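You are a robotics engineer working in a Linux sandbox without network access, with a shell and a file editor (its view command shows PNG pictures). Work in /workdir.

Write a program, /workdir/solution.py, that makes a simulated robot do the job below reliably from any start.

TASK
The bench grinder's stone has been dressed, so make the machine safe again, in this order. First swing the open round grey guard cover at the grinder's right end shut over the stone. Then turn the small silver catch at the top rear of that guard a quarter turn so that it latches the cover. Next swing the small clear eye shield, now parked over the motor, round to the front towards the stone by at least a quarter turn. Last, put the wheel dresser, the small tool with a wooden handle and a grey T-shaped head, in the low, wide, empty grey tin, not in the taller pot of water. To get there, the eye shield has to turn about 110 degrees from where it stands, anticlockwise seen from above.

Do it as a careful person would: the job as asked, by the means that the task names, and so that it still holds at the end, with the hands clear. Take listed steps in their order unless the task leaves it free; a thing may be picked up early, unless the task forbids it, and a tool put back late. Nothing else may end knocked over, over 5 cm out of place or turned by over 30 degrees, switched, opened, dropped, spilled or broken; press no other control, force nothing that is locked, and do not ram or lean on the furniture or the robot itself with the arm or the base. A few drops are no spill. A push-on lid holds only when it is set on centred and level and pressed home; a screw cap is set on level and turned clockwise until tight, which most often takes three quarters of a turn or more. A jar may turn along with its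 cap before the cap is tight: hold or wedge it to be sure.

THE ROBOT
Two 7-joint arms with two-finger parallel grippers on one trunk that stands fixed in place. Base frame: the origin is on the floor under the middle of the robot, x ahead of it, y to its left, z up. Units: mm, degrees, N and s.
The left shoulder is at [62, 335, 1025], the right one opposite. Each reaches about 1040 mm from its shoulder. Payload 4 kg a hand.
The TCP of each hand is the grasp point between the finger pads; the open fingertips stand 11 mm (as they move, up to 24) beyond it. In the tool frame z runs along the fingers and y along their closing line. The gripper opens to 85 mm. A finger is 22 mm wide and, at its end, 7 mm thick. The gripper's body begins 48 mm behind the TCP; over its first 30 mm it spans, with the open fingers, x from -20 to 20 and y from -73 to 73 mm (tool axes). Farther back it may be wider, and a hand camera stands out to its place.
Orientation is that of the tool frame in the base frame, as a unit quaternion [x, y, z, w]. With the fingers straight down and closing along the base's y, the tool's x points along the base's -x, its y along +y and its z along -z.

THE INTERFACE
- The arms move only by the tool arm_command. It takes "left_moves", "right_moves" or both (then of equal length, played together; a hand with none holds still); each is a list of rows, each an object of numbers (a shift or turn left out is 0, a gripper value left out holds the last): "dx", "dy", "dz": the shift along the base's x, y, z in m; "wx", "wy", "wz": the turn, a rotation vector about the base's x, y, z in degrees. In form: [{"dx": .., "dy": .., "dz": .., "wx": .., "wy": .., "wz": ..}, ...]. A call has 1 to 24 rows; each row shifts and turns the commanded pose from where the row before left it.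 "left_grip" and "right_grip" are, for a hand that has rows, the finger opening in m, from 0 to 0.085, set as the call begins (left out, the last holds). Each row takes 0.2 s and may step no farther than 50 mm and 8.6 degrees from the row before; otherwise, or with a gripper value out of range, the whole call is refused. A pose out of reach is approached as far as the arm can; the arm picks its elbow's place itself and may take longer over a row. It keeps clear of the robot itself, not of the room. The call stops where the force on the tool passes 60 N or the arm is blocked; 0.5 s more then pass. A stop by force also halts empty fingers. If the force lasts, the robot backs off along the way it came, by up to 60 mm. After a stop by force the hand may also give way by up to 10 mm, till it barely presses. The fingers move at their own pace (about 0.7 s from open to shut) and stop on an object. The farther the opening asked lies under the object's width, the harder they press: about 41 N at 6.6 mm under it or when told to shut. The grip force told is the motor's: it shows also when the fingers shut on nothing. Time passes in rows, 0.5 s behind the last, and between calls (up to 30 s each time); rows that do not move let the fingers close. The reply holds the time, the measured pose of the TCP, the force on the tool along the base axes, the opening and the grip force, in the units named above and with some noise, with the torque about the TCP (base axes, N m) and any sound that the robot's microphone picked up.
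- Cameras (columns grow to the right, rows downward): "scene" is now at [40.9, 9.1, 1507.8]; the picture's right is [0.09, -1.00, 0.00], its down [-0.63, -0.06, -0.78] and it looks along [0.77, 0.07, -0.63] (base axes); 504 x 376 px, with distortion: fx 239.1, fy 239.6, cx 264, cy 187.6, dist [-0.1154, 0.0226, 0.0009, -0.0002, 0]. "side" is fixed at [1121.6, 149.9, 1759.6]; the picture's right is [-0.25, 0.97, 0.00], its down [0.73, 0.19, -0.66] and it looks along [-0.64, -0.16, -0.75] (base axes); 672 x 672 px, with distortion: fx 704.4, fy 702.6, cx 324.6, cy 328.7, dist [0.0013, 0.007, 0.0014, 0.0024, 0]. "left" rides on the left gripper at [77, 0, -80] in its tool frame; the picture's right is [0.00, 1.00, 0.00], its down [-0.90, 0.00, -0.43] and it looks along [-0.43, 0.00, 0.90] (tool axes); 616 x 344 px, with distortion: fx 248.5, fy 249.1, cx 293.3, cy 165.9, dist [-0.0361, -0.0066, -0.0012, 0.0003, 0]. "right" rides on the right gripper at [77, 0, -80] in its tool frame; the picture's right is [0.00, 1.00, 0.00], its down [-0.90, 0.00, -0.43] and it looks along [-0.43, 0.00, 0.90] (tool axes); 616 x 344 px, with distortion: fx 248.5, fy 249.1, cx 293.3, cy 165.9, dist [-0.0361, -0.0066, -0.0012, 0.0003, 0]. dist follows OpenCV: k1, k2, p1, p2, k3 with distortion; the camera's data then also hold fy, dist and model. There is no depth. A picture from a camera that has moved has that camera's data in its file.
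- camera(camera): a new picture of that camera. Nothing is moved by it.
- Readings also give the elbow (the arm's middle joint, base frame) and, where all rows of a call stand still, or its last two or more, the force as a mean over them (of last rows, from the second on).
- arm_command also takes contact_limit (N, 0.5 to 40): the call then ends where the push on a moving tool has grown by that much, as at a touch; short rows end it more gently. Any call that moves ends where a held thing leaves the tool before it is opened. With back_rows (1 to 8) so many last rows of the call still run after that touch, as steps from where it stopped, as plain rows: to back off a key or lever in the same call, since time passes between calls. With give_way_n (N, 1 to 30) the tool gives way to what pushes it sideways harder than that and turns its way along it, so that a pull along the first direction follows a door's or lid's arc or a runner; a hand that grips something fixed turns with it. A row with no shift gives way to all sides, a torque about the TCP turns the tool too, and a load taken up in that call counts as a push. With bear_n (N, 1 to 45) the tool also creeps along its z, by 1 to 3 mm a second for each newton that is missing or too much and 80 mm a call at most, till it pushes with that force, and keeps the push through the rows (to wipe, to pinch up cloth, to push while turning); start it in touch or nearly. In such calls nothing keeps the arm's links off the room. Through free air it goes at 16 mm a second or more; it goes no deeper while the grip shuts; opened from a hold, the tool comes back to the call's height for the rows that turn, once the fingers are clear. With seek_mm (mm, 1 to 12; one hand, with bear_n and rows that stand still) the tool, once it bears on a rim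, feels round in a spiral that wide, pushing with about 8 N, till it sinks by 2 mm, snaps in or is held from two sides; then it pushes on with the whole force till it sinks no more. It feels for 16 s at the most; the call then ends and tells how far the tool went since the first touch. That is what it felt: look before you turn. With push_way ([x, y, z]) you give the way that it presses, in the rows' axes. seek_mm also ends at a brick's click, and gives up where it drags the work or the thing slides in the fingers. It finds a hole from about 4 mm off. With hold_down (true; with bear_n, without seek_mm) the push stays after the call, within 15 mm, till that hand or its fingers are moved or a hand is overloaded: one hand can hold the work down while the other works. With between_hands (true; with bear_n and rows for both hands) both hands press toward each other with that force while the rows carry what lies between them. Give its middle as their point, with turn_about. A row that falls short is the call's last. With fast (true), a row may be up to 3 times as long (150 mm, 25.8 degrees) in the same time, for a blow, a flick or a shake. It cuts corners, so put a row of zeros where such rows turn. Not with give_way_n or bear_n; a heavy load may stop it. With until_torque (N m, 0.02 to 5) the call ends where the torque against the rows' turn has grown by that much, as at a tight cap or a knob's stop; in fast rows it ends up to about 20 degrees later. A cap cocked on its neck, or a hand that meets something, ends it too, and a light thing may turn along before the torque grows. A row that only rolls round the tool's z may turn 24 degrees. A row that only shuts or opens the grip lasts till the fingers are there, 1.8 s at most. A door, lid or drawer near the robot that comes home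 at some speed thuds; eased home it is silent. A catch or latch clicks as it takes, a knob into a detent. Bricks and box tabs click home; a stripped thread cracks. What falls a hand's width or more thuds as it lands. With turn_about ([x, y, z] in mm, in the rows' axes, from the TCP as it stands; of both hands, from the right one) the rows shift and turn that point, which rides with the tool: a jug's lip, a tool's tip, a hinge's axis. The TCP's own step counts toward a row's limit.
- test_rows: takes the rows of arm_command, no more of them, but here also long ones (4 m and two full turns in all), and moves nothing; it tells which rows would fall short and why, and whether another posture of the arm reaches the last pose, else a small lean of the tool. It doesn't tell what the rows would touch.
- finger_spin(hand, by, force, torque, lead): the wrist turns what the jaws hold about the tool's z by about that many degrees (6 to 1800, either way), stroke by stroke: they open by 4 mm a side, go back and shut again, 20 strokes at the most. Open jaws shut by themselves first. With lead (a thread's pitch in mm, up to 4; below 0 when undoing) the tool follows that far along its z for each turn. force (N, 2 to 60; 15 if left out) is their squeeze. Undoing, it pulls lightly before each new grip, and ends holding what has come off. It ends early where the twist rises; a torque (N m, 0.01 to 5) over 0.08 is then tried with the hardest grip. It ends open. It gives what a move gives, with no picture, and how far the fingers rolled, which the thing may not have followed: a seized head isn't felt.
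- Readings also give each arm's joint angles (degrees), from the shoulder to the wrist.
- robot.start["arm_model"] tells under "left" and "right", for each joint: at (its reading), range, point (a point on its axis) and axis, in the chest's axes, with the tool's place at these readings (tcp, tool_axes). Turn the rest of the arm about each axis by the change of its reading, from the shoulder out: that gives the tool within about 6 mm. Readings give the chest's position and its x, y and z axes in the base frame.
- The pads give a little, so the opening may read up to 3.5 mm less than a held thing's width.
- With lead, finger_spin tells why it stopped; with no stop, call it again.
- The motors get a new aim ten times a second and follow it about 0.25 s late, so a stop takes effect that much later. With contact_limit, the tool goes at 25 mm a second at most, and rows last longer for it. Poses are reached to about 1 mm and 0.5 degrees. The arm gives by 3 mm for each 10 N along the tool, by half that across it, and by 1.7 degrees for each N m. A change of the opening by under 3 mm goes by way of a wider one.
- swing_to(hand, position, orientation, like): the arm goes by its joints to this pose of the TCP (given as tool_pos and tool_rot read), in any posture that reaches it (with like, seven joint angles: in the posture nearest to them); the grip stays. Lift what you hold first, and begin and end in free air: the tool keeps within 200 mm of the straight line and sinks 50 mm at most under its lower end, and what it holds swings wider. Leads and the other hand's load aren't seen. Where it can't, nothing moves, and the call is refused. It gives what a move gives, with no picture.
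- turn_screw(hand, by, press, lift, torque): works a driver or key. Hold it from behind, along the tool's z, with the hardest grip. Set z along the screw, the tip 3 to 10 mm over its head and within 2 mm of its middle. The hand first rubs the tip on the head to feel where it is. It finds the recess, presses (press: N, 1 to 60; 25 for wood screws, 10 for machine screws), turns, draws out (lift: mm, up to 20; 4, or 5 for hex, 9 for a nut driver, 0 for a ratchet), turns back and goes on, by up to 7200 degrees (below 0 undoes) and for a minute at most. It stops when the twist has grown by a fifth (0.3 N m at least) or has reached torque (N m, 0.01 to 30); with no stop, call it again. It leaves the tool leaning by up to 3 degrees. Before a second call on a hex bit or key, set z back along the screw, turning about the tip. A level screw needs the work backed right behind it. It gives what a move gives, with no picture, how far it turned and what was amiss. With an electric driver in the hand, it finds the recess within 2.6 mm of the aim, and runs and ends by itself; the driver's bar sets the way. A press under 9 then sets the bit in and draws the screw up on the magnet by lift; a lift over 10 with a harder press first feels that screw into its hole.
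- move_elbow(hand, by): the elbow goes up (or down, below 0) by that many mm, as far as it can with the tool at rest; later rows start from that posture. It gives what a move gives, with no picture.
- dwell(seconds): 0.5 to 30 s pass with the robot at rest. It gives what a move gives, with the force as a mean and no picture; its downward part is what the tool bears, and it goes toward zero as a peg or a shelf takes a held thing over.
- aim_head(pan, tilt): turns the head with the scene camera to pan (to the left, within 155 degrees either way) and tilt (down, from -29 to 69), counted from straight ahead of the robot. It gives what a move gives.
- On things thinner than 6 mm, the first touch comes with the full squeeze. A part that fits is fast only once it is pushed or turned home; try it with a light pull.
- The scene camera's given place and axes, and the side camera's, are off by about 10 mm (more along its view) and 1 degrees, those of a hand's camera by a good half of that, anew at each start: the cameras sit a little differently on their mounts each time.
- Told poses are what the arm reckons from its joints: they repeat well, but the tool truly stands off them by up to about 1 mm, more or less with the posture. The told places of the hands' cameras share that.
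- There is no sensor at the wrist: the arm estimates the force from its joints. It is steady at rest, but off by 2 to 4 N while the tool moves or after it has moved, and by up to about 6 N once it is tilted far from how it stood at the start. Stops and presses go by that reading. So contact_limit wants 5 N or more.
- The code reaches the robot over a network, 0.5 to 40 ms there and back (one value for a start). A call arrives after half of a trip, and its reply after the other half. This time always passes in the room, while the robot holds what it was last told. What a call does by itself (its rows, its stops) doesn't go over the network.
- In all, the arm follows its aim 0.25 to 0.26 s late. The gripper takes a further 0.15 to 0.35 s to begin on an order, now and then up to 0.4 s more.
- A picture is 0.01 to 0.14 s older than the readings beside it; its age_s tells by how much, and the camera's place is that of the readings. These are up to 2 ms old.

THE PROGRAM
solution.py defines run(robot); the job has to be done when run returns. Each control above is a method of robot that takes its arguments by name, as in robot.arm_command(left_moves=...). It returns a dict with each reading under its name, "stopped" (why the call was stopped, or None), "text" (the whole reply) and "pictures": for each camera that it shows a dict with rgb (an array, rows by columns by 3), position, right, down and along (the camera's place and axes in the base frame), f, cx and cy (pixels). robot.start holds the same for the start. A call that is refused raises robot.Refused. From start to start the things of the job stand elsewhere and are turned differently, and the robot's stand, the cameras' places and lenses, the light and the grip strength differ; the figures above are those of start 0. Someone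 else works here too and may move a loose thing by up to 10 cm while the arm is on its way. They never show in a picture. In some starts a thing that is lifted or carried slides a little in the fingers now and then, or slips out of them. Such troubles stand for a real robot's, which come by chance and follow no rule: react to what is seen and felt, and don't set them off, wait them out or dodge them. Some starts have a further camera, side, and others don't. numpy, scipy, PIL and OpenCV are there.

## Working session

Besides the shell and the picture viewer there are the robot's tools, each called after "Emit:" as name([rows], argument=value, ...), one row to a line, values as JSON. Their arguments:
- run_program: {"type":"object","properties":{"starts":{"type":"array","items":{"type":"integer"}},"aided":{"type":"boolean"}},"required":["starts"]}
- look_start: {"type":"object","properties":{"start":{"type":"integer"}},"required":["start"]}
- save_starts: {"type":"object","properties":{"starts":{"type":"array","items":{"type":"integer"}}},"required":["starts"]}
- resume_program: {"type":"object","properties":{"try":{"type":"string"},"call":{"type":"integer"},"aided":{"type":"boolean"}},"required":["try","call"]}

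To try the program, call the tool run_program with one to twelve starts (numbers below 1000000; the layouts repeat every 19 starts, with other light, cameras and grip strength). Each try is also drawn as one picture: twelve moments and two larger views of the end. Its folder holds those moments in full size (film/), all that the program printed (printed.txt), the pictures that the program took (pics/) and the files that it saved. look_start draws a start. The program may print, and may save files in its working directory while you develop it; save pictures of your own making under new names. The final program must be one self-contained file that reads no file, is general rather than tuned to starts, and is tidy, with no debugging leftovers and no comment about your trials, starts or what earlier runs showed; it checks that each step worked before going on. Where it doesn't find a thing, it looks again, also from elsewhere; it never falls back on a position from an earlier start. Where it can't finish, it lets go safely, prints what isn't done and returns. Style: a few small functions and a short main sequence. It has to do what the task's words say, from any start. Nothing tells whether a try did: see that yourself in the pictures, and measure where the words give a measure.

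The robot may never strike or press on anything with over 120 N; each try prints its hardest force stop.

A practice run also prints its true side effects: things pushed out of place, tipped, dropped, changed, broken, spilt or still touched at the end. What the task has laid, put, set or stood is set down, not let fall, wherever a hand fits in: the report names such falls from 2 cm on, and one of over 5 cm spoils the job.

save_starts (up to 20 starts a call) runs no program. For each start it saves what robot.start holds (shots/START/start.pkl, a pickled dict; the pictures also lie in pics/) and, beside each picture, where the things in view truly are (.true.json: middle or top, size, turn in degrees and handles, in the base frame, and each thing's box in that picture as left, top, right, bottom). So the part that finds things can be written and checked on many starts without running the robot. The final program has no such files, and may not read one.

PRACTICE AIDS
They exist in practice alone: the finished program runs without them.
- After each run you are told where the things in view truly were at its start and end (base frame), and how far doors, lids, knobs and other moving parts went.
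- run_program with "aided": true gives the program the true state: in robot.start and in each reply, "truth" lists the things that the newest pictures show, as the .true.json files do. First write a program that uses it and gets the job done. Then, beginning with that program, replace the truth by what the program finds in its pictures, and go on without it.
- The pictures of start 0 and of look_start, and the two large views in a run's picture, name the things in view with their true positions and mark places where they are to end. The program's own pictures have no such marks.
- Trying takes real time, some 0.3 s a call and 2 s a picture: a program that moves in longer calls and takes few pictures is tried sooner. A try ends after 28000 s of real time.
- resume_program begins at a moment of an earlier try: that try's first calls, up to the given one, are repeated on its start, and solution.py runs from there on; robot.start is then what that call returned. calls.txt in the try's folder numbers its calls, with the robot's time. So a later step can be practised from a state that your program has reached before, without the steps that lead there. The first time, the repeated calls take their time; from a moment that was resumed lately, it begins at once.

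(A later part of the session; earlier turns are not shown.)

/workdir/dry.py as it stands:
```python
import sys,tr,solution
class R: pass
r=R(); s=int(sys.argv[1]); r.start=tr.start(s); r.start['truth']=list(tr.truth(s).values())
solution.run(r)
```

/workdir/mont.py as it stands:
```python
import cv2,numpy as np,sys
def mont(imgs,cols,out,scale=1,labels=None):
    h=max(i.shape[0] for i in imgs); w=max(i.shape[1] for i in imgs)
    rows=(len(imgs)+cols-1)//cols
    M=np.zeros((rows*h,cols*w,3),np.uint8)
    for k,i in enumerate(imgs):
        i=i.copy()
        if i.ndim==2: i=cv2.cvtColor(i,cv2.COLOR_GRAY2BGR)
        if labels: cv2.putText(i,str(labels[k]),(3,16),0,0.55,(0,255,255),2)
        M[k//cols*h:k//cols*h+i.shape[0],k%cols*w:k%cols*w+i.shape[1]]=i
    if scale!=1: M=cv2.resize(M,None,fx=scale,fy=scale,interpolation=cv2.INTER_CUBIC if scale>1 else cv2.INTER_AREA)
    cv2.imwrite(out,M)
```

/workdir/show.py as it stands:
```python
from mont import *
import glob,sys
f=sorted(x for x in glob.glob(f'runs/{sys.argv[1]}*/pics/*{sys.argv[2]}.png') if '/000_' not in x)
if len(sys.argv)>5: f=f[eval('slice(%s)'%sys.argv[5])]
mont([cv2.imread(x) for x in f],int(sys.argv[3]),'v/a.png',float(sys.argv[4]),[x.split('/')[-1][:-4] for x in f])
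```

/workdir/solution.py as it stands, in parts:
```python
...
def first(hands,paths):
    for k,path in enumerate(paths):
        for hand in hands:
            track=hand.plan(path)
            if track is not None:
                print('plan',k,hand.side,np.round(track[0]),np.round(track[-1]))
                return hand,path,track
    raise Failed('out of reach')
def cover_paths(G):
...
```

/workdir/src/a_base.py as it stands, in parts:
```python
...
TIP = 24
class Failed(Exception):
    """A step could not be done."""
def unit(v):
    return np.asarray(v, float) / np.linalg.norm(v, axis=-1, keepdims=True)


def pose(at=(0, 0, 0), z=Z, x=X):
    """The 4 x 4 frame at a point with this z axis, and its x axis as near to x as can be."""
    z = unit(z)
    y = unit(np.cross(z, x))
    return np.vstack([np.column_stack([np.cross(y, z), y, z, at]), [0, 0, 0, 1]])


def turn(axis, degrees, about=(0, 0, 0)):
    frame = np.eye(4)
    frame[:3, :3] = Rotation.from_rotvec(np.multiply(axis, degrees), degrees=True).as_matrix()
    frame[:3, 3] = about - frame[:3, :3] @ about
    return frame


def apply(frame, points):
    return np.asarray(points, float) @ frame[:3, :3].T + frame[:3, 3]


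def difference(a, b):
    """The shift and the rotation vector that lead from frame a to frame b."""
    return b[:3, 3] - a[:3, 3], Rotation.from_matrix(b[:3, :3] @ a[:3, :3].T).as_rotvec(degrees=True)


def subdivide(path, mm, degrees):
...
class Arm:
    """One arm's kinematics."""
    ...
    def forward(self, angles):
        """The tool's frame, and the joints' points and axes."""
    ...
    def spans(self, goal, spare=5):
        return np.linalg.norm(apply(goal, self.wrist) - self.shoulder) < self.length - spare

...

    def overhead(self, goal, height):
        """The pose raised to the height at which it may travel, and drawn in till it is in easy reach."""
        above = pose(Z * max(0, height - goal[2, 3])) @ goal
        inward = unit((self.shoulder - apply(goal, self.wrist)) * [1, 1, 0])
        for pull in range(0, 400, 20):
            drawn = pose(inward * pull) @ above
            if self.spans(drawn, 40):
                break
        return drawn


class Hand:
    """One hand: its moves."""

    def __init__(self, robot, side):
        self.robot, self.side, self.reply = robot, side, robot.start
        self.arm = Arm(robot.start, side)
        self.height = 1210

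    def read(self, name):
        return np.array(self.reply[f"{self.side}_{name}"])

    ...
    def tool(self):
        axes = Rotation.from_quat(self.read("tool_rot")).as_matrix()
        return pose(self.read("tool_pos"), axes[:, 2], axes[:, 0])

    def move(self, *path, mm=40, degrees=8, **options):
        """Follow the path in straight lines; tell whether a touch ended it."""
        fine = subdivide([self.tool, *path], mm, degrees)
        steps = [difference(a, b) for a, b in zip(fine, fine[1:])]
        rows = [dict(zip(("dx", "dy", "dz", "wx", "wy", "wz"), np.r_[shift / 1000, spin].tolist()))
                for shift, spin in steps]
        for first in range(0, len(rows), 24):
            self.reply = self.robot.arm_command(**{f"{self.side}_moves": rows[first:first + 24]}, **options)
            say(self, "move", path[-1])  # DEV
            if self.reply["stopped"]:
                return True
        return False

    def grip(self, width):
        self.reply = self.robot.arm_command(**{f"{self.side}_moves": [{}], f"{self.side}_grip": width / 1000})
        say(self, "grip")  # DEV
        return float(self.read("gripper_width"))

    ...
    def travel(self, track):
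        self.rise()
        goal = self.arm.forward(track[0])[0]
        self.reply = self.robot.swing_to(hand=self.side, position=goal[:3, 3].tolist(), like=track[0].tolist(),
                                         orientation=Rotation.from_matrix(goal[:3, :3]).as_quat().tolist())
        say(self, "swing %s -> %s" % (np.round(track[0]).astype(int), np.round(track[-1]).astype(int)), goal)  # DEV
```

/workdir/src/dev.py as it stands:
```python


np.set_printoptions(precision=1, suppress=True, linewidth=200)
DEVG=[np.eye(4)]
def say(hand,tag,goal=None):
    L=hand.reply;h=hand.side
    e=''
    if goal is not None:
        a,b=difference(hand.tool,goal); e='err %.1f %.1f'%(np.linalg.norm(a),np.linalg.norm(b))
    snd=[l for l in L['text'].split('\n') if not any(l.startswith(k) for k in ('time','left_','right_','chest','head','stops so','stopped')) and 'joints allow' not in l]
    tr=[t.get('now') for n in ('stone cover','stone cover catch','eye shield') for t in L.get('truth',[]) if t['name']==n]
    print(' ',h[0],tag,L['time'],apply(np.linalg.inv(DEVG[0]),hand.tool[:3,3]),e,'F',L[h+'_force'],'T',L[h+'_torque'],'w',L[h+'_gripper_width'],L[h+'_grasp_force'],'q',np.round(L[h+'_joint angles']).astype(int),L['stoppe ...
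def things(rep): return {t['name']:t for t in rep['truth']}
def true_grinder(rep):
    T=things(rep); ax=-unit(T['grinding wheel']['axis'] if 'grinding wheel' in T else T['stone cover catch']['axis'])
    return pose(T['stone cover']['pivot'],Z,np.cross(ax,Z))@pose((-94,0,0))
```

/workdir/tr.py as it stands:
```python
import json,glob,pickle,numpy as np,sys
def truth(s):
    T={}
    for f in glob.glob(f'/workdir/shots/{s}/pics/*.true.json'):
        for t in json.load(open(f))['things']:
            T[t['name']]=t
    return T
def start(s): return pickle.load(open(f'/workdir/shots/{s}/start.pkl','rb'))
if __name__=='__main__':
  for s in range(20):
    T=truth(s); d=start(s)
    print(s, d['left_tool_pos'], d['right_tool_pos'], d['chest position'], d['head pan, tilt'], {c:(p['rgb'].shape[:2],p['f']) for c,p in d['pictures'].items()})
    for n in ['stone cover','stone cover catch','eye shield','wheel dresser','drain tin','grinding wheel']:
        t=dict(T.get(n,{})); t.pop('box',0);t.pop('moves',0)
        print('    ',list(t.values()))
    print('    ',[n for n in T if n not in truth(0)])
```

Emit:
run_program(starts=[0], aided=true)

```text
start 0: the program ran to its end; ended at 91 s after 49 calls; force stops 0; side effects: none; picture: runs/004_start0/film.png
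truly, at the start (base frame, mm): stone cover middle [560.0, -68.0, 975.0], turned to 85.0 degrees (shut 0.0, open 85.0); stone cover catch middle [533.0, 14.0, 1054.0], turned to 90.0 degrees (shut 0.0, open 90.0); eye shield middle [463.0, 114.0, 1087.0], turned to 0.0 degrees (shut 0.0, open 125.0); wheel dresser middle [486.0, -275.0, 869.0], turned 60.0 degrees; drain tin middle [823.0, -96.0, 891.0], turned -90.0 degrees; tool rest middle [379.0, 61.0, 966.0], slid to 0.0 (shut 0.0, open 16.0); tool rest wing nut middle [392.0, 84.0, 942.0], turned to 0.0 degrees (shut 0.0, open 180.0); grinding wheel middle [469.0, 47.0, 975.0], turned to 0.0 degrees (shut 0.0, open 360.0); wire wheel cover catch middle [524.0, 333.0, 1052.0], turned to 0.0 degrees (shut 0.0, open 90.0); wire wheel middle [469.0, 294.0, 975.0], turned to 0.0 degrees (shut 0.0, open 360.0); grinder switch middle [406.0, 172.0, 897.0], turned to -13.0 degrees (shut -13.0, open 13.0); wire wheel cover middle [478.0, 330.0, 978.0], turned to 0.0 degrees (shut 0.0, open 85.0); plaited rope middle [626.0, 154.0, 982.0]; plaited rope middle [621.0, 108.0, 971.0]; plaited rope middle [650.0, 135.0, 986.0]; left bit case catch middle [694.0, 122.0, 983.0], turned to -0.0 degrees (shut 0.0, open 70.0)
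truly, at the end (base frame, mm): stone cover middle [475.0, 17.0, 975.0], turned to -0.0 degrees (shut 0.0, open 85.0); stone cover catch middle [524.0, 14.0, 1052.0], turned to -0.0 degrees (shut 0.0, open 90.0); eye shield middle [425.0, 79.0, 1087.0], turned to 111.7 degrees (shut 0.0, open 125.0); wheel dresser middle [486.0, -275.0, 869.0], turned 60.0 degrees; drain tin middle [823.0, -96.0, 891.0], turned -90.0 degrees; wire wheel cover catch middle [524.0, 333.0, 1052.0], turned to 0.0 degrees (shut 0.0, open 90.0); bolt middle [425.0, 540.0, 866.0], turned -80.0 degrees; pipe tee middle [453.0, 510.0, 874.0], turned 70.0 degrees; wire wheel cover middle [478.0, 330.0, 978.0], turned to 0.0 degrees (shut 0.0, open 85.0); tie wire middle [416.0, 474.0, 863.0]; aluminium cowl middle [633.0, 484.0, 993.0], turned -90.0 degrees; shackle middle [511.0, 553.0, 866.0], turned 20.0 degrees; clevis middle [489.0, 439.0, 882.0], turned -93.0 degrees; rusty mounting bracket middle [536.0, 466.0, 887.0], turned -90.0 degrees; wire wheel middle [469.0, 294.0, 975.0], turned to 0.0 degrees (shut 0.0, open 360.0); bush middle [542.0, 524.0, 872.0], turned -90.0 degrees
truly, parts that move: stone cover turns from 0 (shut) to 85 (open) degrees: 85 at the start, -0 to 85 on the way, -0 at the end; stone cover catch turns from 0 (shut) to 90 (open) degrees: 90 at the start, -0 to 90 on the way, -0 at the end; eye shield turns from 0 (shut) to 125 (open) degrees: 0 at the start, 0 to 111.7 on the way, 111.7 at the end; tool rest slides from 0 (shut) to 16 (open) mm: 0 at the start, 0 to 0 on the way, 0 at the end; tool rest wing nut turns from 0 (shut) to 180 (open) degrees: 0 at the start, 0 to 0 on the way, 0 at the end; grinding wheel turns from 0 (shut) to 360 (open) degrees: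 0 at the start, 0 to 0 on the way, 0 at the end; wire wheel cover catch turns from 0 (shut) to 90 (open) degrees: 0 at the start, 0 to 0 on the way, 0 at the end; wire wheel turns from 0 (shut) to 360 (open) degrees: 0 at the start, 0 to 0 on the way, 0 at the end
1.6 F [1.1, 0.9, -0.8] T [0.12, 0.04, 0.16] w 20.1 0.0 q [ -4  45  -2 103  94 -90 -69]   [-0.0, -0.0, 0.0]
  r move 50.1 [ 51.6 -63.8 234.5] err 0.8 0.2 F [-0.3, -0.6, -1.1] T [-0.01, 0.06, -0.26] w 20.1 0.0 q [ -6  30  -4  95  93 -91 -91]   [-0.0, -0.0, 0.0]
  r swing [-42  11   0  65   0 105  -3] -> [-42  11   0  65   0 105  -3] 61.5 [-126.  -605.5  235.1] err 0.2 0.1 F [-0.9, 0.1, -0.5] T [0.12, -0.17, 0.01] w 20.1 0.1 q [-43  10  -1  65   0 105  -3]   [-0.0, -0.0, 0.0]
plan 0 right [ 51.  28.   0.  41.  12. 101. -47.] [ 59.  31.  -0.  49.  13.  93. -58.]
  r swing [ 51  28   0  41  12 101 -47] -> [ 59  31   0  49  13  93 -58] 66.2 [-19.6  29.7 234.7] err 0.6 0.2 F [-0.7, -1.2, 0.0] T [0.28, 0.01, -0.02] w 20.1 0.1 q [ 50  28  -1  41  12 101 -48]   [-0.0, -0.0, 0.0]
  r grip 67.4 [-19.2  29.7 234.9]  F [-0.6, -0.6, -0.2] T [0.11, -0.13, -0.02] w 0.0 33.0 q [ 50  28  -1  41  12 101 -48]   [-0.0, -0.0, 0.0]
  r move 69.2 [ 30.1  91.1 171.4] err 0.9 0.1 F [-0.4, -1.8, -0.5] T [0.11, -0.11, -0.04] w 0.0 33.0 q [ 51  40   0  32  12  99 -48]   [-0.0, -0.0, 0.0]
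  r move 73.0 [ 31.6  91.7 110.7] err 1.2 0.1 F [0.3, -0.6, -0.6] T [0.03, 0.13, 0.07] w 0.0 33.0 q [ 50  38  -1  47  12  86 -51]   [-0.0, -0.0, 0.0]
  r move 75.3 [  8.2 113.4 112.1] err 1.7 0.1 F [1.4, -1.7, 0.0] T [0.24, -0.04, 0.15] w 0.0 32.5 q [ 54  38  -1  46  12  87 -54]   [-0.0, -0.0, 27.7]
  r move 77.4 [-18.5 121.  110.6] err 1.1 0.1 F [1.2, -0.3, 0.4] T [0.21, 0.13, 0.06] w 0.0 33.1 q [ 56  37  -1  49  13  86 -57]   [-0.0, -0.0, 56.4]
  r move 79.8 [-47.8 112.4 111.3] err 0.4 0.5 F [0.8, -0.8, -0.9] T [0.13, -0.02, 0.12] w 0.0 32.5 q [ 58  33  -1  56  14  84 -60]   [-0.0, -0.0, 85.9]
  r move 81.9 [-69.5  91.4 111.2] err 0.6 0.2 F [0.0, -1.0, -1.0] T [0.05, -0.06, -0.01] w 0.0 32.5 q [ 59  28  -1  64  14  80 -61]   [-0.0, -0.0, 111.7]
  r move 83.0 [-62.8 100.1 171.4] err 0.6 0.2 F [0.4, -1.5, -1.0] T [0.17, -0.04, 0.11] w 0.0 33.0 q [ 59  31  -1  49  13  93 -58]   [-0.0, -0.0, 111.7]
  r grip 84.6 [-62.7 100.1 171.4]  F [0.1, -1.8, -0.6] T [0.18, -0.03, 0.1] w 84.8 0.0 q [ 59  31  -1  49  13  93 -58]   [-0.0, -0.0, 111.7]
  r move 85.5 [-83.5  65.1 234.8] err 0.9 0.3 F [-0.4, -0.2, -1.6] T [0.1, -0.14, 0.02] w 84.8 0.1 q [ 59  26  -1  44  13 102 -56]   [-0.0, -0.0, 111.7]
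  r swing [-42  11   0  65   0 105  -3] -> [-42  11   0  65   0 105  -3] 90.7 [-126.  -605.6  235. ] err 0.3 0.1 F [-0.9, -0.6, -1.9] T [0.23, -0.01, 0.04] w 84.8 0.0 q [-39  10   5  65  -1 105  -2]   [-0.0, -0.0, 111.7]
```

```bash
cd /workdir; head -27 runs/004_start0/printed.txt | sed 's/ q \[[^]]*\]//' | cut -c1-330; python3 show.py 004 "" 3 0.9
```

```text
  l swing [-42  10   0  65   0 105  -3] -> [-42  10   0  65   0 105  -3] 8.3 [-126.9  564.5  234.8] err 0.5 0.3 F [1.6, 0.2, -0.5] T [0.0, 0.33, -0.12] w 85.1 0.1   [85.0, 90.0, 0.0]
plan 0 right [ -9.  32.   0.  61. -59.  97.  97.] [  3.  23.  -8. 113. -72.  60. 129.]
  r swing [ -9  32   0  61 -59  97  97] -> [  3  23  -8 113 -72  60 129] 12.0 [ 121.7 -169.3  234.8] err 0.6 0.1 F [-0.4, 1.2, -0.8] T [-0.05, 0.07, -0.37] w 85.1 0.1   [85.0, 90.0, 0.0]
  r grip 13.7 [ 121.2 -169.4  234.9]  F [-0.1, 0.6, -0.5] T [-0.19, 0.14, -0.14] w 0.0 32.9   [85.0, 90.0, 0.0]
  r move 15.2 [ 120.7 -144.4   56.7] err 0.6 0.2 F [-0.6, 0.2, -2.0] T [0.26, 0.06, -0.07] w 0.0 33.3   [85.0, 90.0, 0.0]
  r move 17.4 [  22.1 -125.2   58. ] err 1.0 0.2 F [1.0, 0.1, -1.7] T [0.04, 0.12, 0.11] w 0.0 33.5   [51.5, 90.0, 0.0]
  r move 19.9 [-31.8 -32.5  56.5] err 0.6 0.1 F [-0.6, -0.9, -1.1] T [0.11, 0.03, -0.18] w 0.0 32.8   [2.5, 90.0, 0.0]
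  r move 21.6 [-31.3 -26.7  56.8] err 7.0 0.2 F [-1.1, -1.5, -0.3] T [-0.01, -0.07, -0.18] w 0.0 30.9 stopped in row 5 (right hand): the force on the tool changed by as much as was asked; the commanded pose now lies on the row's line, as far along as the tool got ['heard: thud'] [-0.0, 90.0, 0.0]
  r move 22.3 [-31.9 -59.6  76.7] err 0.4 0.4 F [0.4, -0.4, -1.9] T [0.09, 0.29, 0.1] w 0.0 32.9   [-0.0, 90.0, 0.0]
plan 0 right [ -3.  30.   0.  95.  92. -92.   0.] [ -3.  45.  -0. 102.  92. -91. -67.]
  r move 23.8 [-32.4 -59.8 235.6] err 0.8 0.3 F [-0.5, 0.5, -2.3] T [0.18, 0.07, -0.21] w 0.0 32.9   [-0.0, 90.0, 0.0]
  r swing [ -3  30   0  95  92 -92   0] -> [ -3  45   0 102  92 -91 -67] 33.5 [ 57.3 -61.8 234.7] err 0.3 0.4 F [0.7, -0.8, -1.4] T [0.03, 0.17, 0.16] w 0.0 32.8   [-0.0, 90.0, 0.0]
  r grip 34.6 [ 57.4 -61.9 234.8]  F [0.5, -0.7, -1.3] T [0.11, 0.11, 0.14] w 20.1 0.0   [-0.0, 90.0, 0.0]
  r move 36.0 [ 57.9 -61.7  82.1] err 1.0 0.3 F [0.6, -0.1, -0.7] T [0.03, 0.24, 0.06] w 20.1 0.0   [-0.0, 90.0, 0.0]
  r move 37.7 [ 58.3 -31.7  83.5] err 0.7 0.3 F [0.0, -1.0, -1.9] T [0.02, 0.03, -0.04] w 20.1 0.1   [-0.0, 90.0, 0.0]
  r grip 39.1 [ 58.3 -31.7  83.3]  F [0.0, -0.5, -1.8] T [-0.01, 0.1, -0.07] w 2.6 36.9   [-0.0, 90.0, 0.0]
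  r move 40.2 [ 58.4 -31.7  83.4] err 0.6 0.6 F [2.0, 3.1, -1.5] T [0.14, 0.04, -0.21] w 2.6 36.5   [-0.0, 70.7, 0.0]
  r move 41.3 [ 58.7 -31.7  83.5] err 0.9 0.6 F [3.4, 3.0, -2.0] T [0.1, 0.03, -0.04] w 2.6 37.2   [-0.0, 49.6, 0.0]
  r move 42.5 [ 58.8 -31.7  83.4] err 0.9 0.5 F [4.6, 4.0, 1.3] T [-0.24, 0.09, -0.01] w 2.6 37.1   [-0.0, 30.5, 0.0]
  r move 43.6 [ 59.1 -31.8  83.3] err 1.2 0.2 F [6.8, 4.0, 0.1] T [-0.09, -0.12, -0.19] w 2.6 36.9   [-0.0, 10.1, 0.0]
  r move 44.3 [ 59.1 -31.8  83.3] err 1.2 0.3 F [8.4, 4.9, 1.7] T [-0.02, -0.11, -0.3] w 2.6 36.9   [-0.0, 5.4, 0.0]
  r move 45.0 [ 59.  -31.8  83.3] err 1.1 0.4 F [13.3, 8.1, 1.6] T [-0.1, 0.02, -0.44] w 2.6 36.9   [-0.0, 0.1, 0.0]
  r move 45.8 [ 59.1 -31.9  83.2] err 1.1 1.5 F [14.8, 9.2, 0.6] T [0.05, -0.68, -0.51] w 3.3 36.7   [-0.0, -0.0, 0.0]
  r grip 47.3 [ 59.1 -31.8  83.2]  F [0.5, -0.2, -1.2] T [-0.06, 0.14, -0.24] w 20.1 0.1   [-0.0, -0.0, 0.0]
  r move 48.0 [ 51.9 -64.4  81.6] err 6.7 1.6 F [1.1, 0.9, -0.8] T [0.12, 0.04, 0.16] w 20.1 0.0   [-0.0, -0.0, 0.0]
  r move 50.1 [ 51.6 -63.8 234.5] err 0.8 0.2 F [-0.3, -0.6, -1.1] T [-0.01, 0.06, -0.26] w 20.1 0.0   [-0.0, -0.0, 0.0]
  r swing [-42  11   0  65   0 105  -3] -> [-42  11   0  65   0 105  -3] 61.5 [-126.  -605.5  235.1] err 0.2 0.1 F [-0.9, 0.1, -0.5] T [0.12, -0.17, 0.01] w 20.1 0.1   [-0.0, -0.0, 0.0]
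```

View /workdir/v/a.png

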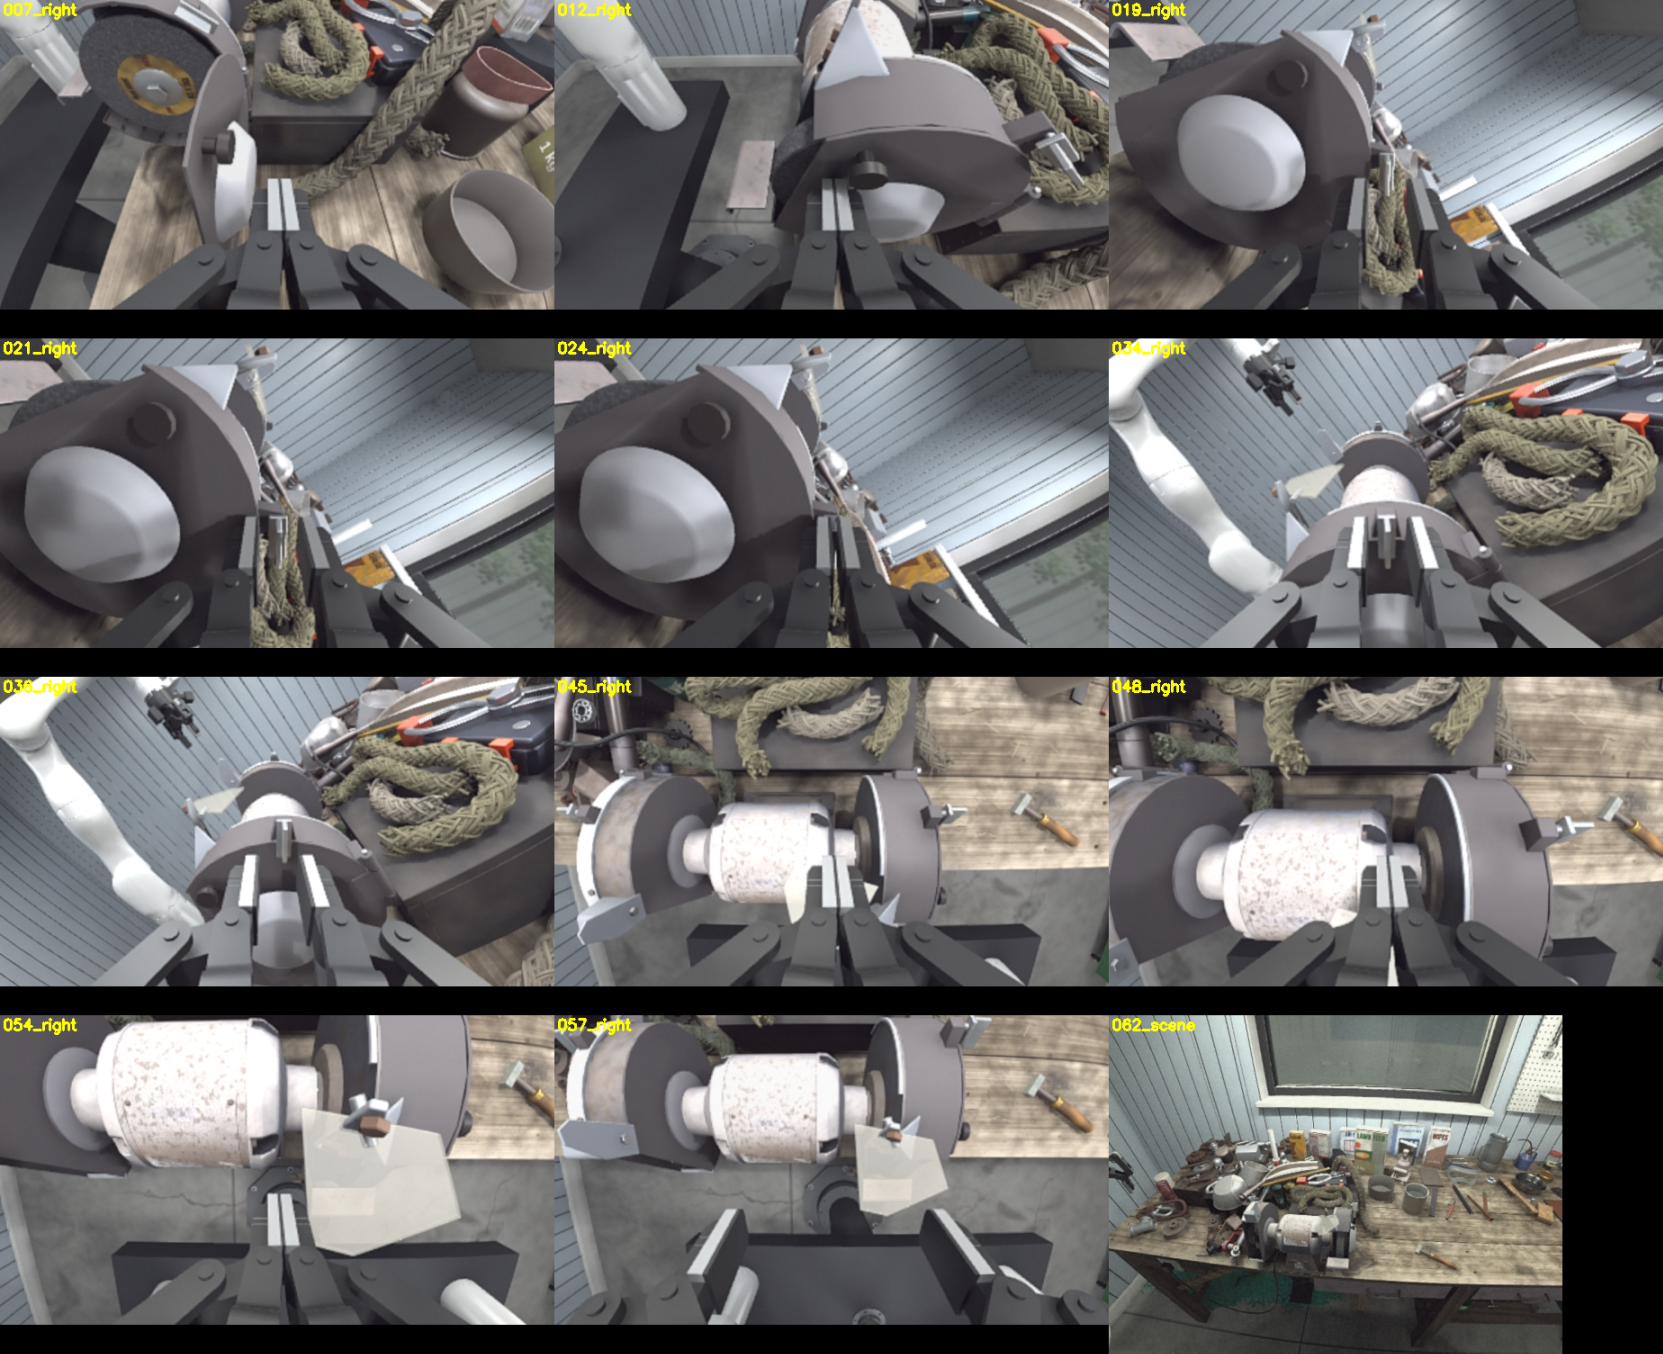

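```bash
cd /workdir; python3 - <<'E'
s=open('src/a_base.py').read()
s=s[:s.index('class Hand:')].rstrip()+'\n'
open('src/a_base.py','w').write(s)
E
cat > src/b_hand.py <<'E'


class Hand:
    """One hand's moves. A path is a list of tool frames."""

    def __init__(self, robot, side, eyes):
        self.robot, self.side, self.eyes, self.reply = robot, side, eyes, robot.start
        self.arm = Arm(robot.start, side)
        self.aim = self.tool
        self.height = min(robot.start[f"{s}_tool_pos"][2] for s in ("left", "right"))
        self.other, self.parked = None, False

    def read(self, name):
        return np.array(self.reply[f"{self.side}_{name}"])

    @property
    def tool(self):
        axes = Rotation.from_quat(self.read("tool_rot")).as_matrix()
        return pose(self.read("tool_pos"), axes[:, 2], axes[:, 0])

    def rows(self, path):
        steps = [difference(a, b) for a, b in zip(path, path[1:])]
        names = "dx", "dy", "dz", "wx", "wy", "wz"
        return {f"{self.side}_moves": [dict(zip(names, np.r_[shift / 1000, spin].tolist())) for shift, spin in steps]}

    def feel(self, *path, mm=40, degrees=8, **options):
        """Follow the path in straight lines, and tell whether a touch ended it."""
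        fine = subdivide([self.aim, *path], mm, degrees)
        for first in range(0, len(fine) - 1, 24):
            self.reply = self.robot.arm_command(**self.rows(fine[first:first + 25]), **options)
            say(self, "move", path[-1])  # DEV
            if self.reply["stopped"]:
                self.aim = self.tool
                return True
        self.aim = self.tool if "out of reach" in self.reply["text"] else path[-1]
        return False

    def move(self, *path, **options):
        if self.feel(*path, **options):
            raise Failed(f"the {self.side} hand met something on its way")

    def grip(self, width):
        self.reply = self.robot.arm_command(**{f"{self.side}_moves": [{}], f"{self.side}_grip": width / 1000})
        say(self, "grip")  # DEV
        return self.read("gripper_width")

    def look(self):
        return self.eyes.look(self.side)

    def tracks(self, path):
        """The joint tracks that come down on the path from travelling height and follow it."""
        if all(self.arm.spans(goal) for goal in path):
            yield from self.arm.tracks([self.arm.overhead(path[0], self.height), *path])

    def rise(self):
        if self.aim[2, 3] < self.height - 5:
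            self.move(self.arm.overhead(self.aim, self.height))

    def travel(self, path, parking=False):
        """Go high over the path's beginning, in a posture that can follow all of it; tell whether there is one."""
        now = self.read("joint angles")
        for track in sorted(self.tracks(path), key=lambda t: np.linalg.norm(t[0] - now) + 2 * abs(t[0][2]))[:4]:
            if not parking:
                self.other.park()
            self.rise()
            goal = self.arm.overhead(path[0], self.height)
            try:
                self.reply = self.robot.swing_to(hand=self.side, position=goal[:3, 3].tolist(), like=track[0].tolist(),
                                                 orientation=Rotation.from_matrix(goal[:3, :3]).as_quat().tolist())
            except self.robot.Refused as why:
                print("  refused", why, track[0])  # DEV
                continue
            say(self, "swing %s -> %s" % (np.round(track[0]).astype(int), np.round(track[-1]).astype(int)), goal)  # DEV
            self.parked = parking
            self.aim = self.tool if self.reply["stopped"] else goal
            if self.reply["stopped"]:
                raise Failed(f"the {self.side} arm met something on its way")
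            if parking:
                return True
            text = self.robot.test_rows(**self.rows([goal, *path]))["text"]
            print("  test", text)  # DEV
            if "would fall short" not in text:
                return True
        return False

    def park(self):
        out = np.sign(self.arm.shoulder[1])
        rest = pose((*(self.arm.shoulder[:2] + (250, 280 * out)), self.height), -Z, (1, out, 0))
        if not self.parked and not self.travel([rest], parking=True):
            raise Failed(f"the {self.side} arm cannot get out of the way")


def reach(hands, paths, what):
    """Bring a hand over the first path that one of them can follow."""
    for k, path in enumerate(paths):
        for hand in hands:
            if hand.travel(path):
                print("reach", what, k, hand.side)  # DEV
                return hand, path
    raise Failed(f"{what} is out of reach")


CAMERA = pose((77, 0, -80), (-0.43, 0, 0.9), Y)


def viewpoint(eye, target, up=Z):
    """The tool frame whose camera looks from eye at target."""
    along = np.subtract(target, eye)
    return pose(eye, along, np.cross(along, up)) @ np.linalg.inv(CAMERA)
E
cat > src/d_steps.py <<'E'


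HINGE = np.array([94, 0, 0.])
CATCH = np.array([58, 0, 83.])
POST = np.array([-13, 63, 113.])
AXIS_HEIGHT = 115
TIN_RADIUS, TIN_HEIGHT = 60, 62
POT_RADIUS, POT_HEIGHT = 47, 95
HANDLE_RADIUS = 9


def circle(radius, n=48):
    angles = np.arange(n) * 2 * np.pi / n
    return radius * np.c_[np.cos(angles), np.sin(angles), np.zeros(n)]


def cover_paths(grinder):
    tips = [apply(turn(Z, angle, HINGE), (-32, -14, 45)) for angle in (97, *range(85, -1, -5))]
    tips = [tips[0] + (0, -25, 70), *tips, (-32, 2, 45), (-32, -45, 65)]
    for tilt in (30, 45, 20, 10, 0, 60):
        yield [grinder @ pose(tip) @ turn(X, -tilt) @ pose(z=Y, x=Z) @ pose(-TIP * Z) for tip in tips]


def shut_cover(hands, grinder):
    hand, path = reach(hands, cover_paths(grinder), "the cover")
    hand.grip(0)
    hand.move(*path[:-2])
    touched = hand.feel(path[-2], mm=1.5, contact_limit=8)
    gap = -apply(np.linalg.inv(grinder) @ hand.tool, (11, 0, TIP))[1]
    print("cover gap", gap, touched)
    hand.move(path[-1])


def catch_paths(grinder):
    for flip in (0, 180):
        hold = grinder @ pose(CATCH - (TIP + 8) * Y, Y, np.cross(CATCH, Y)) @ turn(Z, flip)
        turned = hold @ turn(Z, 92)
        yield [hold @ pose(-25 * Z), hold, turned, turned @ pose(-30 * Z)]


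def latch_catch(hands, grinder):
    hand, (before, hold, turned, after) = reach(hands, catch_paths(grinder), "the catch")
    hand.grip(20)
    hand.move(before)
    hand.move(hold, contact_limit=8)
    hand.grip(0)
    hand.feel(turned, degrees=6, give_way_n=6)
    hand.grip(20)
    hand.move(after)


def shield_paths(grinder):
    tips = [apply(turn(Z, angle, POST), (31, 100, 88)) for angle in range(-10, 111, 10)]
    tips = [tips[0] + 60 * Z, *tips, tips[-2], tips[-2] + 60 * Z, (-110, 70, 170)]
    for tilt in (15, 0, 30):
        yield [grinder @ pose(tip) @ turn(Y, -tilt) @ pose(z=-Z) @ pose(-TIP * Z) for tip in tips]


def swing_shield(hands, grinder):
    hand, path = reach(hands, shield_paths(grinder), "the eye shield")
    hand.grip(0)
    hand.move(path[0])
    hand.move(path[1], contact_limit=8)
    hand.feel(*path[2:-3], contact_limit=15)
    hand.move(*path[-3:])
    hand.look()


def down_views(hands, spot):
    """Views of a spot on the bench from travelling height, the steepest first."""
    for back in range(60, 500, 60):
        for hand in hands:
            ahead = unit((spot - hand.arm.shoulder) * [1, 1, 0])
            eye = np.r_[spot[:2], hand.height + 60] - back * ahead
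            path = [viewpoint(eye + side * np.cross(ahead, Z), spot, ahead) for side in (-50, 50)]
            yield hand, path


def look_down(hands, spot):
    for hand, path in down_views(hands, spot):
        if hand.travel(path):
            hand.grip(85)
            return [hand.move(goal) or hand.look() for goal in path]
    return []


HAND_BALLS = np.array([(0, s * y, z, r) for s in (-1, 1) for y, z, r in ((18, 12, 11), (28, -12, 14), (38, -42, 18), (42, -68, 20))]
                      + [(0, 0, -62, 22), (77, 0, -90, 30), (60, -25, -160, 28), (60, 25, -160, 28)]
                      + [(0, 0, z, 45) for z in range(-115, -320, -40)])


def clearance(balls, pillars):
    """The least gap between balls (x, y, z, radius) and things that stand on the bench (x, y, top)."""
    offset = balls[:, None, :3] - pillars
    offset[..., 2] = np.maximum(offset[..., 2], 0)
    return np.min(np.linalg.norm(offset, axis=2) - balls[:, 3:])


def hand_balls(tool):
    return np.c_[apply(tool, HAND_BALLS[:, :3]), HAND_BALLS[:, 3]]


def room_for(hand, path, pillars):
    """The least gap that hand and arm keep on the path; below zero if they cannot follow it."""
    if not hand.arm.spans(path[-1]) or clearance(hand_balls(path[-1]), pillars) < 0:
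        return -1
    gaps = []
    for angles in next(hand.tracks(path), []):
        tool, points, _ = hand.arm.forward(angles)
        links = np.linspace(points[[1, 3]], points[[3, 5]], 10).reshape(-1, 3)
        gaps.append(clearance(np.r_[hand_balls(tool), np.c_[links, np.full(20, 55)]], pillars))
    return min(gaps, default=-1)


def obstacles(grinder, tin, pot):
    body = [(x, y, 92) for x in range(-105, 110, 30) for y in range(-20, 340, 30)]
    shields = [(x, y, 145) for x in (-75, -45, -15) for y in (25, 55, 85, 255, 285)]
    return np.r_[apply(grinder, body + shields), tin + circle(TIN_RADIUS) + TIN_HEIGHT * Z,
                 pot + circle(POT_RADIUS + 10) + (POT_HEIGHT + 10) * Z]


def grasps():
    """Tool frames in the dresser's frame, each with its cost."""
    for flip, pitch, roll in itertools.product((-1, 1), range(-30, 31, 10), (0, -8, 8)):
        beyond = HANDLE_RADIUS - 2 - 11 * abs(np.sin(np.radians(pitch))) - 18 * abs(np.sin(np.radians(roll)))
        if beyond > 1:
            grasp = pose(-8 * X) @ turn(X, roll) @ turn(Y, pitch) @ pose(z=-Z, x=flip * X) @ pose((beyond - TIP) * Z)
            yield (pitch / 15) ** 2 + abs(roll) / 4 + 3 * (flip > 0), grasp


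def rests(tin):
    """Frames of the dresser with its head on the tin's floor and its handle on the rim, each with its cost."""
    for heading, out, roll in itertools.product(range(0, 360, 15), (47, 30, 12), (0, -15, 15, -30, 30)):
        head = np.array([out, 0, 9 + 15 * abs(np.sin(np.radians(roll)))])
        run, rise = out + TIN_RADIUS, TIN_HEIGHT - head[2]
        slope = np.degrees(np.arctan2(rise, run) + np.arcsin(HANDLE_RADIUS / np.hypot(run, rise)))
        rest = pose(tin) @ turn(Z, heading) @ pose(head) @ turn(Y, slope) @ turn(X, roll) @ pose(-71 * X)
        yield (47 - out) / 5 + (roll / 12) ** 2, rest


def descent(tool, height):
    """The way down to a tool frame: half from above, half along the fingers."""
    way = Z - tool[:3, 2]
    return [pose(way / way[2] * h) @ tool for h in (height, 20, 0)]


def choose_grasp(hands, dresser, tin, pillars):
    options = [(a + b + 0.5 * hand.parked, hand, k, grasp, rest) for b, rest in rests(tin) for k, (a, grasp) in enumerate(GRASPS)
               for hand in hands if hand.arm.spans(rest @ grasp, 10) and hand.arm.spans(dresser @ grasp)]
    pick = {}
    for cost, hand, k, grasp, rest in sorted(options, key=lambda o: o[0] + 3 * (o[4] @ o[3])[2, 2] - 3 * (o[4] @ o[3])[2, 0]):
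        if (hand, k) not in pick:
            pick[hand, k] = room_for(hand, descent(dresser @ grasp, 90), pillars)
        if pick[hand, k] > 8 and (room := room_for(hand, descent(rest @ grasp, 100), pillars)) > 8:
            print("grasp", hand.side, cost, "z", grasp[:3, 2] * 100, "x", grasp[:3, 0], "rest x", rest[:3, 0] * 100, rest[:3, 1] * 100, "room", pick[hand, k], room)
            return hand, grasp, rest
    raise Failed("no hand reaches both the dresser and the tin")


GRASPS = list(grasps())
E
cat > e4.py <<'E'


class Eyes:
    def __init__(s,robot): s.robot=robot; s.T=things(robot.start)
    def look(s,cam):
        r=s.robot.camera(camera=cam); s.T.update(things(r))
        print('  look',cam,[(t['centre'],t['yaw'],t['tilt'],t['foot_top_z']) for t in r['truth'] if t['name'] in('wheel dresser','drain tin')])
def run(robot):
    G=DEVG[0]=true_grinder(robot.start)
    eyes=Eyes(robot)
    R,L=hands=[Hand(robot,s,eyes) for s in('right','left')]
    R.other,L.other=L,R
    def state():
        d=eyes.T['wheel dresser']; t=eyes.T['drain tin']
        return pose(d['centre'])@turn(Z,d['yaw']),np.r_[t['centre'][:2],860]
    pot=apply(G,(266,-252,-115))
    if not hasattr(robot,'camera'):
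        import time;t=time.time()
        D,tin=state(); choose_grasp(hands,D,tin,obstacles(G,tin,pot)); print(time.time()-t); return
    for eye in ((420,-150),(330,-480)):
        reach([R],[[viewpoint((*eye,R.height+100),(620,eye[1]+330,900))]],'survey'); R.move(viewpoint((*eye,R.height+100),(620,eye[1]+330,900))); R.look()
    paths=[[G@viewpoint(np.add(e,(0,0,up)),(0,10,20)) for e in ((-110,-230,250),(50,-130,270),(-10,-220,215))] for up in (0,40,80,120,160)]
    hand,path=reach(hands,paths,'close')
    for p in path: hand.move(p); hand.look()
    shut_cover(hands,G); latch_catch(hands,G); swing_shield(hands,G)
    for spot in ((30,-350,-115),(300,-180,-115)): look_down(hands,apply(G,spot))
    for attempt in range(4):
        D,tin=state(); hand,grasp,rest=choose_grasp(hands,D,tin,obstacles(G,tin,pot))
        path=descent(D@grasp,90); reach([hand],[path],'dresser'); hand.grip(85); hand.move(path[0]); hand.look()
        if np.linalg.norm((state()[0]-D)[:3,3])>3: print('MOVED'); continue
        hand.grip(40); hand.move(path[1]); hand.look(); hand.feel(path[2],contact_limit=7); w=hand.grip(0); hand.look()
        hand.move(path[1],path[0]); hand.look()
        if w<10: print('MISSED'); continue
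        path=descent(rest@grasp,100); reach([hand],[path],'tin'); hand.move(path[0]); hand.look()
        if hand.read('gripper_width')<10: print('LOST'); eyes.look('scene'); continue
        hand.move(path[1],mm=15); hand.feel(path[2],mm=3,contact_limit=6); hand.look(); hand.grip(36); hand.move(path[1],path[0],mm=20); hand.grip(85); hand.look()
        break
    R.park();L.park(); eyes.look('scene')
E
cat src/a_base.py src/b_hand.py src/d_steps.py src/dev.py e4.py > solution.py; for s in `seq 0 18`; do echo $s `python3 dry.py $s 2>&1 | tail -2`; done
```

```text
0 grasp right 0.0 z [ 0. 0. -100.] x [-1. 0. 0.] rest x [-74.5 -43. -51. ] [ 50. -86.6 0. ] room 151.65128224793247 19.691690535515065 0.23880219459533691
1 grasp right 1.7777777777777777 z [-34.2 0. -94. ] x [-0.9 0. 0.3] rest x [-86. 0. -51.] [ -0. -100. 0.] room 163.06968391081168 12.06498773525204 0.20908737182617188
2 grasp left 0.4444444444444444 z [-17.4 0. -98.5] x [-1. 0. 0.2] rest x [-83.1 22.3 -51. ] [-25.9 -96.6 0. ] room 145.072556346677 19.617696316852346 0.2184755802154541
3 raise Failed("no hand reaches both the dresser and the tin") solution.Failed: no hand reaches both the dresser and the tin
4 raise Failed("no hand reaches both the dresser and the tin") solution.Failed: no hand reaches both the dresser and the tin
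5 grasp right 0.4444444444444444 z [-17.4 0. -98.5] x [-1. 0. 0.2] rest x [-74.5 -43. -51. ] [ 50. -86.6 0. ] room 149.90433705519658 19.63714599490664 0.21247577667236328
6 raise Failed("no hand reaches both the dresser and the tin") solution.Failed: no hand reaches both the dresser and the tin
7 grasp right 0.0 z [ 0. 0. -100.] x [-1. 0. 0.] rest x [-74.5 -43. -51. ] [ 50. -86.6 0. ] room 182.90894949730932 19.50038102151668 0.2362985610961914
8 grasp right 0.4444444444444444 z [-17.4 0. -98.5] x [-1. 0. 0.2] rest x [-74.5 -43. -51. ] [ 50. -86.6 0. ] room 152.44543480348784 19.637653613902522 0.2102501392364502
9 grasp left 0.4444444444444444 z [-17.4 0. -98.5] x [-1. 0. 0.2] rest x [-74.5 43. -51. ] [-50. -86.6 0. ] room 164.5876125075078 16.493894383506372 0.20408868789672852
10 grasp left 0.0 z [ 0. 0. -100.] x [-1. 0. 0.] rest x [-74.5 -43. -51. ] [ 50. -86.6 0. ] room 118.8678628148646 19.600215440338488 0.2149507999420166
11 grasp right 0.0 z [ 0. 0. -100.] x [-1. 0. 0.] rest x [-74.5 -43. -51. ] [ 50. -86.6 0. ] room 99.44740031875864 19.71915044492426 0.2564074993133545
12 grasp right 0.4444444444444444 z [-17.4 0. -98.5] x [-1. 0. 0.2] rest x [-74.5 -43. -51. ] [ 50. -86.6 0. ] room 56.063047058001885 19.644831475150347 0.21466422080993652
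13 raise Failed("no hand reaches both the dresser and the tin") solution.Failed: no hand reaches both the dresser and the tin
14 grasp right 1.7777777777777777 z [-34.2 0. -94. ] x [-0.9 0. 0.3] rest x [-86. 0. -51.] [ -0. -100. 0.] room 48.15627293833397 12.065207513523731 0.20505237579345703
15 grasp right 0.4444444444444444 z [-17.4 0. -98.5] x [-1. 0. 0.2] rest x [-74.5 -43. -51. ] [ 50. -86.6 0. ] room 116.40868956048044 19.66350496274488 0.262805700302124
16 grasp right 0.0 z [ 0. 0. -100.] x [-1. 0. 0.] rest x [-74.5 -43. -51. ] [ 50. -86.6 0. ] room 149.12558972356706 19.53142573222521 0.27620935440063477
17 grasp right 0.4444444444444444 z [-17.4 0. -98.5] x [-1. 0. 0.2] rest x [-74.5 -43. -51. ] [ 50. -86.6 0. ] room 265.95823015144504 19.680215812486843 0.2344646453857422
18 grasp right 1.7777777777777777 z [-34.2 0. -94. ] x [-0.9 0. 0.3] rest x [-86. 0. -51.] [ -0. -100. 0.] room 254.07273775229442 12.065288018471207 0.23841094970703125
```

```bash
cd /workdir; python3 - <<'E'
s=open('src/a_base.py').read()
s=s[:s.index('    def overhead')]+'''    def overhead(self, goal, height):
        """The frame raised to this height, mainly by lifting the arm about its shoulder, so that it stays in reach."""
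        if goal[2, 3] >= height:
            return goal
        out = goal[:3, 3] - self.shoulder
        sines = np.minimum(np.array([out[2], height - self.shoulder[2]]) / np.linalg.norm(out), 1)
        lifted = turn(unit(np.cross(out, Z)), min(30, np.degrees(np.ptp(np.arcsin(sines)))), self.shoulder) @ goal
        return pose((height - lifted[2, 3]) * Z) @ lifted
'''
open('src/a_base.py','w').write(s)
s=open('src/d_steps.py').read()
a=s.index('def descent');b=s.index('def choose_grasp')
s=s[:a]+'''def pick_path(hand, tool):
    return [hand.arm.overhead(tool, tool[2, 3] + 100), pose(25 * Z) @ tool, tool]


def place_path(hand, tool):
    return [hand.arm.overhead(tool, tool[2, 3] + height) for height in (110, 12, 0)]


'''+s[b:]
s=s.replace('descent(dresser @ grasp, 90)','pick_path(hand, dresser @ grasp)').replace('descent(rest @ grasp, 100)','place_path(hand, rest @ grasp)')
open('src/d_steps.py','w').write(s)
s=open('e4.py').read()
s=s.replace('descent(D@grasp,90)','pick_path(hand,D@grasp)').replace('descent(rest@grasp,100)','place_path(hand,rest@grasp)').replace("hand.grip(36); hand.move(path[1],","hand.grip(36); hand.move(path[2]@pose(-22*Z),")
open('e4.py','w').write(s)
E
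cat src/a_base.py src/b_hand.py src/d_steps.py src/dev.py e4.py > solution.py; for s in 3 4 6 7 11 13; do echo $s `python3 dry.py $s 2>&1 | tail -2`; done
cat > dry2.py <<'E'
import tr
from solution import *
for s in range(19):
    class R: pass
    r=R(); r.start=tr.start(s); r.start['truth']=list(tr.truth(s).values())
    G=true_grinder(r.start); hands=[Hand(r,h,None) for h in('right','left')]
    for h in hands: h.height=1210
    def f(paths):
        for k,p in enumerate(paths):
            for h in hands:
                t=list(h.tracks(p))
                if t: return k,h.side[0],len(t)
    paths=[[G@viewpoint(np.add(e,(0,0,up)),(0,10,20)) for e in ((-110,-230,250),(50,-130,270),(-10,-220,215))] for up in (0,40,80,120,160)]
    print(s,[f([[viewpoint((*eye,1310),(620,eye[1]+330,900))]]) for eye in ((420,-150),(330,-480))],f(paths),f(cover_paths(G)),f(catch_paths(G)),f(shield_paths(G)))
E
python3 dry2.py
```

```text
3 grasp right 1.7777777777777777 z [-34.2 0. -94. ] x [-0.9 0. 0.3] rest x [-86. 0. -51.] [ -0. -100. 0.] room 183.40888932045883 12.054596500042809 0.21539998054504395
4 grasp right 1.7777777777777777 z [-34.2 0. -94. ] x [-0.9 0. 0.3] rest x [-74.5 -43. -51. ] [ 50. -86.6 0. ] room 145.85634931013834 12.065477881510066 0.20115447044372559
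6 grasp left 2.4444444444444446 z [-17.4 -13.7 -97.5] x [-1. 0. 0.2] rest x [-74.5 43. -51. ] [-50. -86.6 0. ] room 110.26004170779902 14.140007601493807 0.20979094505310059
7 grasp right 0.0 z [ 0. 0. -100.] x [-1. 0. 0.] rest x [-74.5 -43. -51. ] [ 50. -86.6 0. ] room 182.9126289248087 19.63065602581731 0.23704218864440918
11 grasp right 1.7777777777777777 z [-34.2 0. -94. ] x [-0.9 0. 0.3] rest x [-60.8 60.8 -51. ] [-70.7 -70.7 0. ] room 59.57015667823656 11.922205952280677 0.33573293685913086
13 grasp right 5.177777777777777 z [-34.2 0. -94. ] x [-0.9 0. 0.3] rest x [-70.6 -40.7 -58. ] [ 50. -86.6 0. ] room 214.19836348977196 15.797620090477515 0.2369239330291748
0 [(0, 'r', 8), (0, 'r', 9)] (0, 'r', 10) (0, 'r', 8) (0, 'r', 3) (0, 'r', 9)
1 [(0, 'r', 8), (0, 'r', 9)] (0, 'r', 8) (0, 'r', 10) (0, 'r', 4) (0, 'l', 7)
2 [(0, 'r', 8), (0, 'r', 9)] None (3, 'r', 10) (0, 'r', 10) (0, 'l', 7)
3 [(0, 'r', 8), (0, 'r', 9)] (0, 'r', 8) (0, 'r', 10) (0, 'r', 4) (0, 'l', 7)
4 [(0, 'r', 8), (0, 'r', 9)] (0, 'r', 8) (0, 'r', 10) (0, 'r', 6) (0, 'l', 5)
5 [(0, 'r', 8), (0, 'r', 9)] (0, 'r', 8) (0, 'r', 10) (0, 'r', 4) (0, 'l', 5)
6 [(0, 'r', 8), (0, 'r', 9)] None (2, 'r', 10) (0, 'r', 8) (0, 'l', 7)
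7 [(0, 'r', 8), (0, 'r', 9)] None (0, 'r', 8) (0, 'r', 3) (0, 'r', 8)
8 [(0, 'r', 8), (0, 'r', 9)] (0, 'r', 8) (0, 'r', 10) (0, 'r', 4) (0, 'l', 5)
9 [(0, 'r', 8), (0, 'r', 9)] None (0, 'r', 9) (0, 'r', 6) (0, 'l', 5)
10 [(0, 'r', 8), (0, 'r', 9)] (0, 'r', 8) (0, 'r', 9) (0, 'r', 6) (0, 'l', 5)
11 [(0, 'r', 8), (0, 'r', 9)] (1, 'r', 4) (0, 'r', 10) (0, 'r', 5) (0, 'r', 9)
12 [(0, 'r', 8), (0, 'r', 9)] (0, 'r', 9) (0, 'r', 10) (0, 'r', 4) (0, 'l', 7)
13 [(0, 'r', 8), (0, 'r', 9)] (0, 'r', 8) (0, 'r', 10) (0, 'r', 6) (0, 'l', 4)
14 [(0, 'r', 8), (0, 'r', 9)] (0, 'r', 8) (0, 'r', 10) (0, 'r', 4) (0, 'l', 7)
15 [(0, 'r', 8), (0, 'r', 9)] (0, 'r', 8) (0, 'r', 10) (0, 'r', 4) (0, 'l', 5)
16 [(0, 'r', 8), (0, 'r', 7)] (2, 'r', 2) (0, 'r', 10) (0, 'r', 3) (0, 'r', 7)
17 [(0, 'r', 8), (0, 'r', 9)] (0, 'r', 8) (0, 'r', 10) (0, 'r', 4) (0, 'l', 5)
18 [(0, 'r', 8), (0, 'r', 9)] (0, 'r', 8) (0, 'r', 10) (0, 'r', 4) (0, 'l', 7)
```

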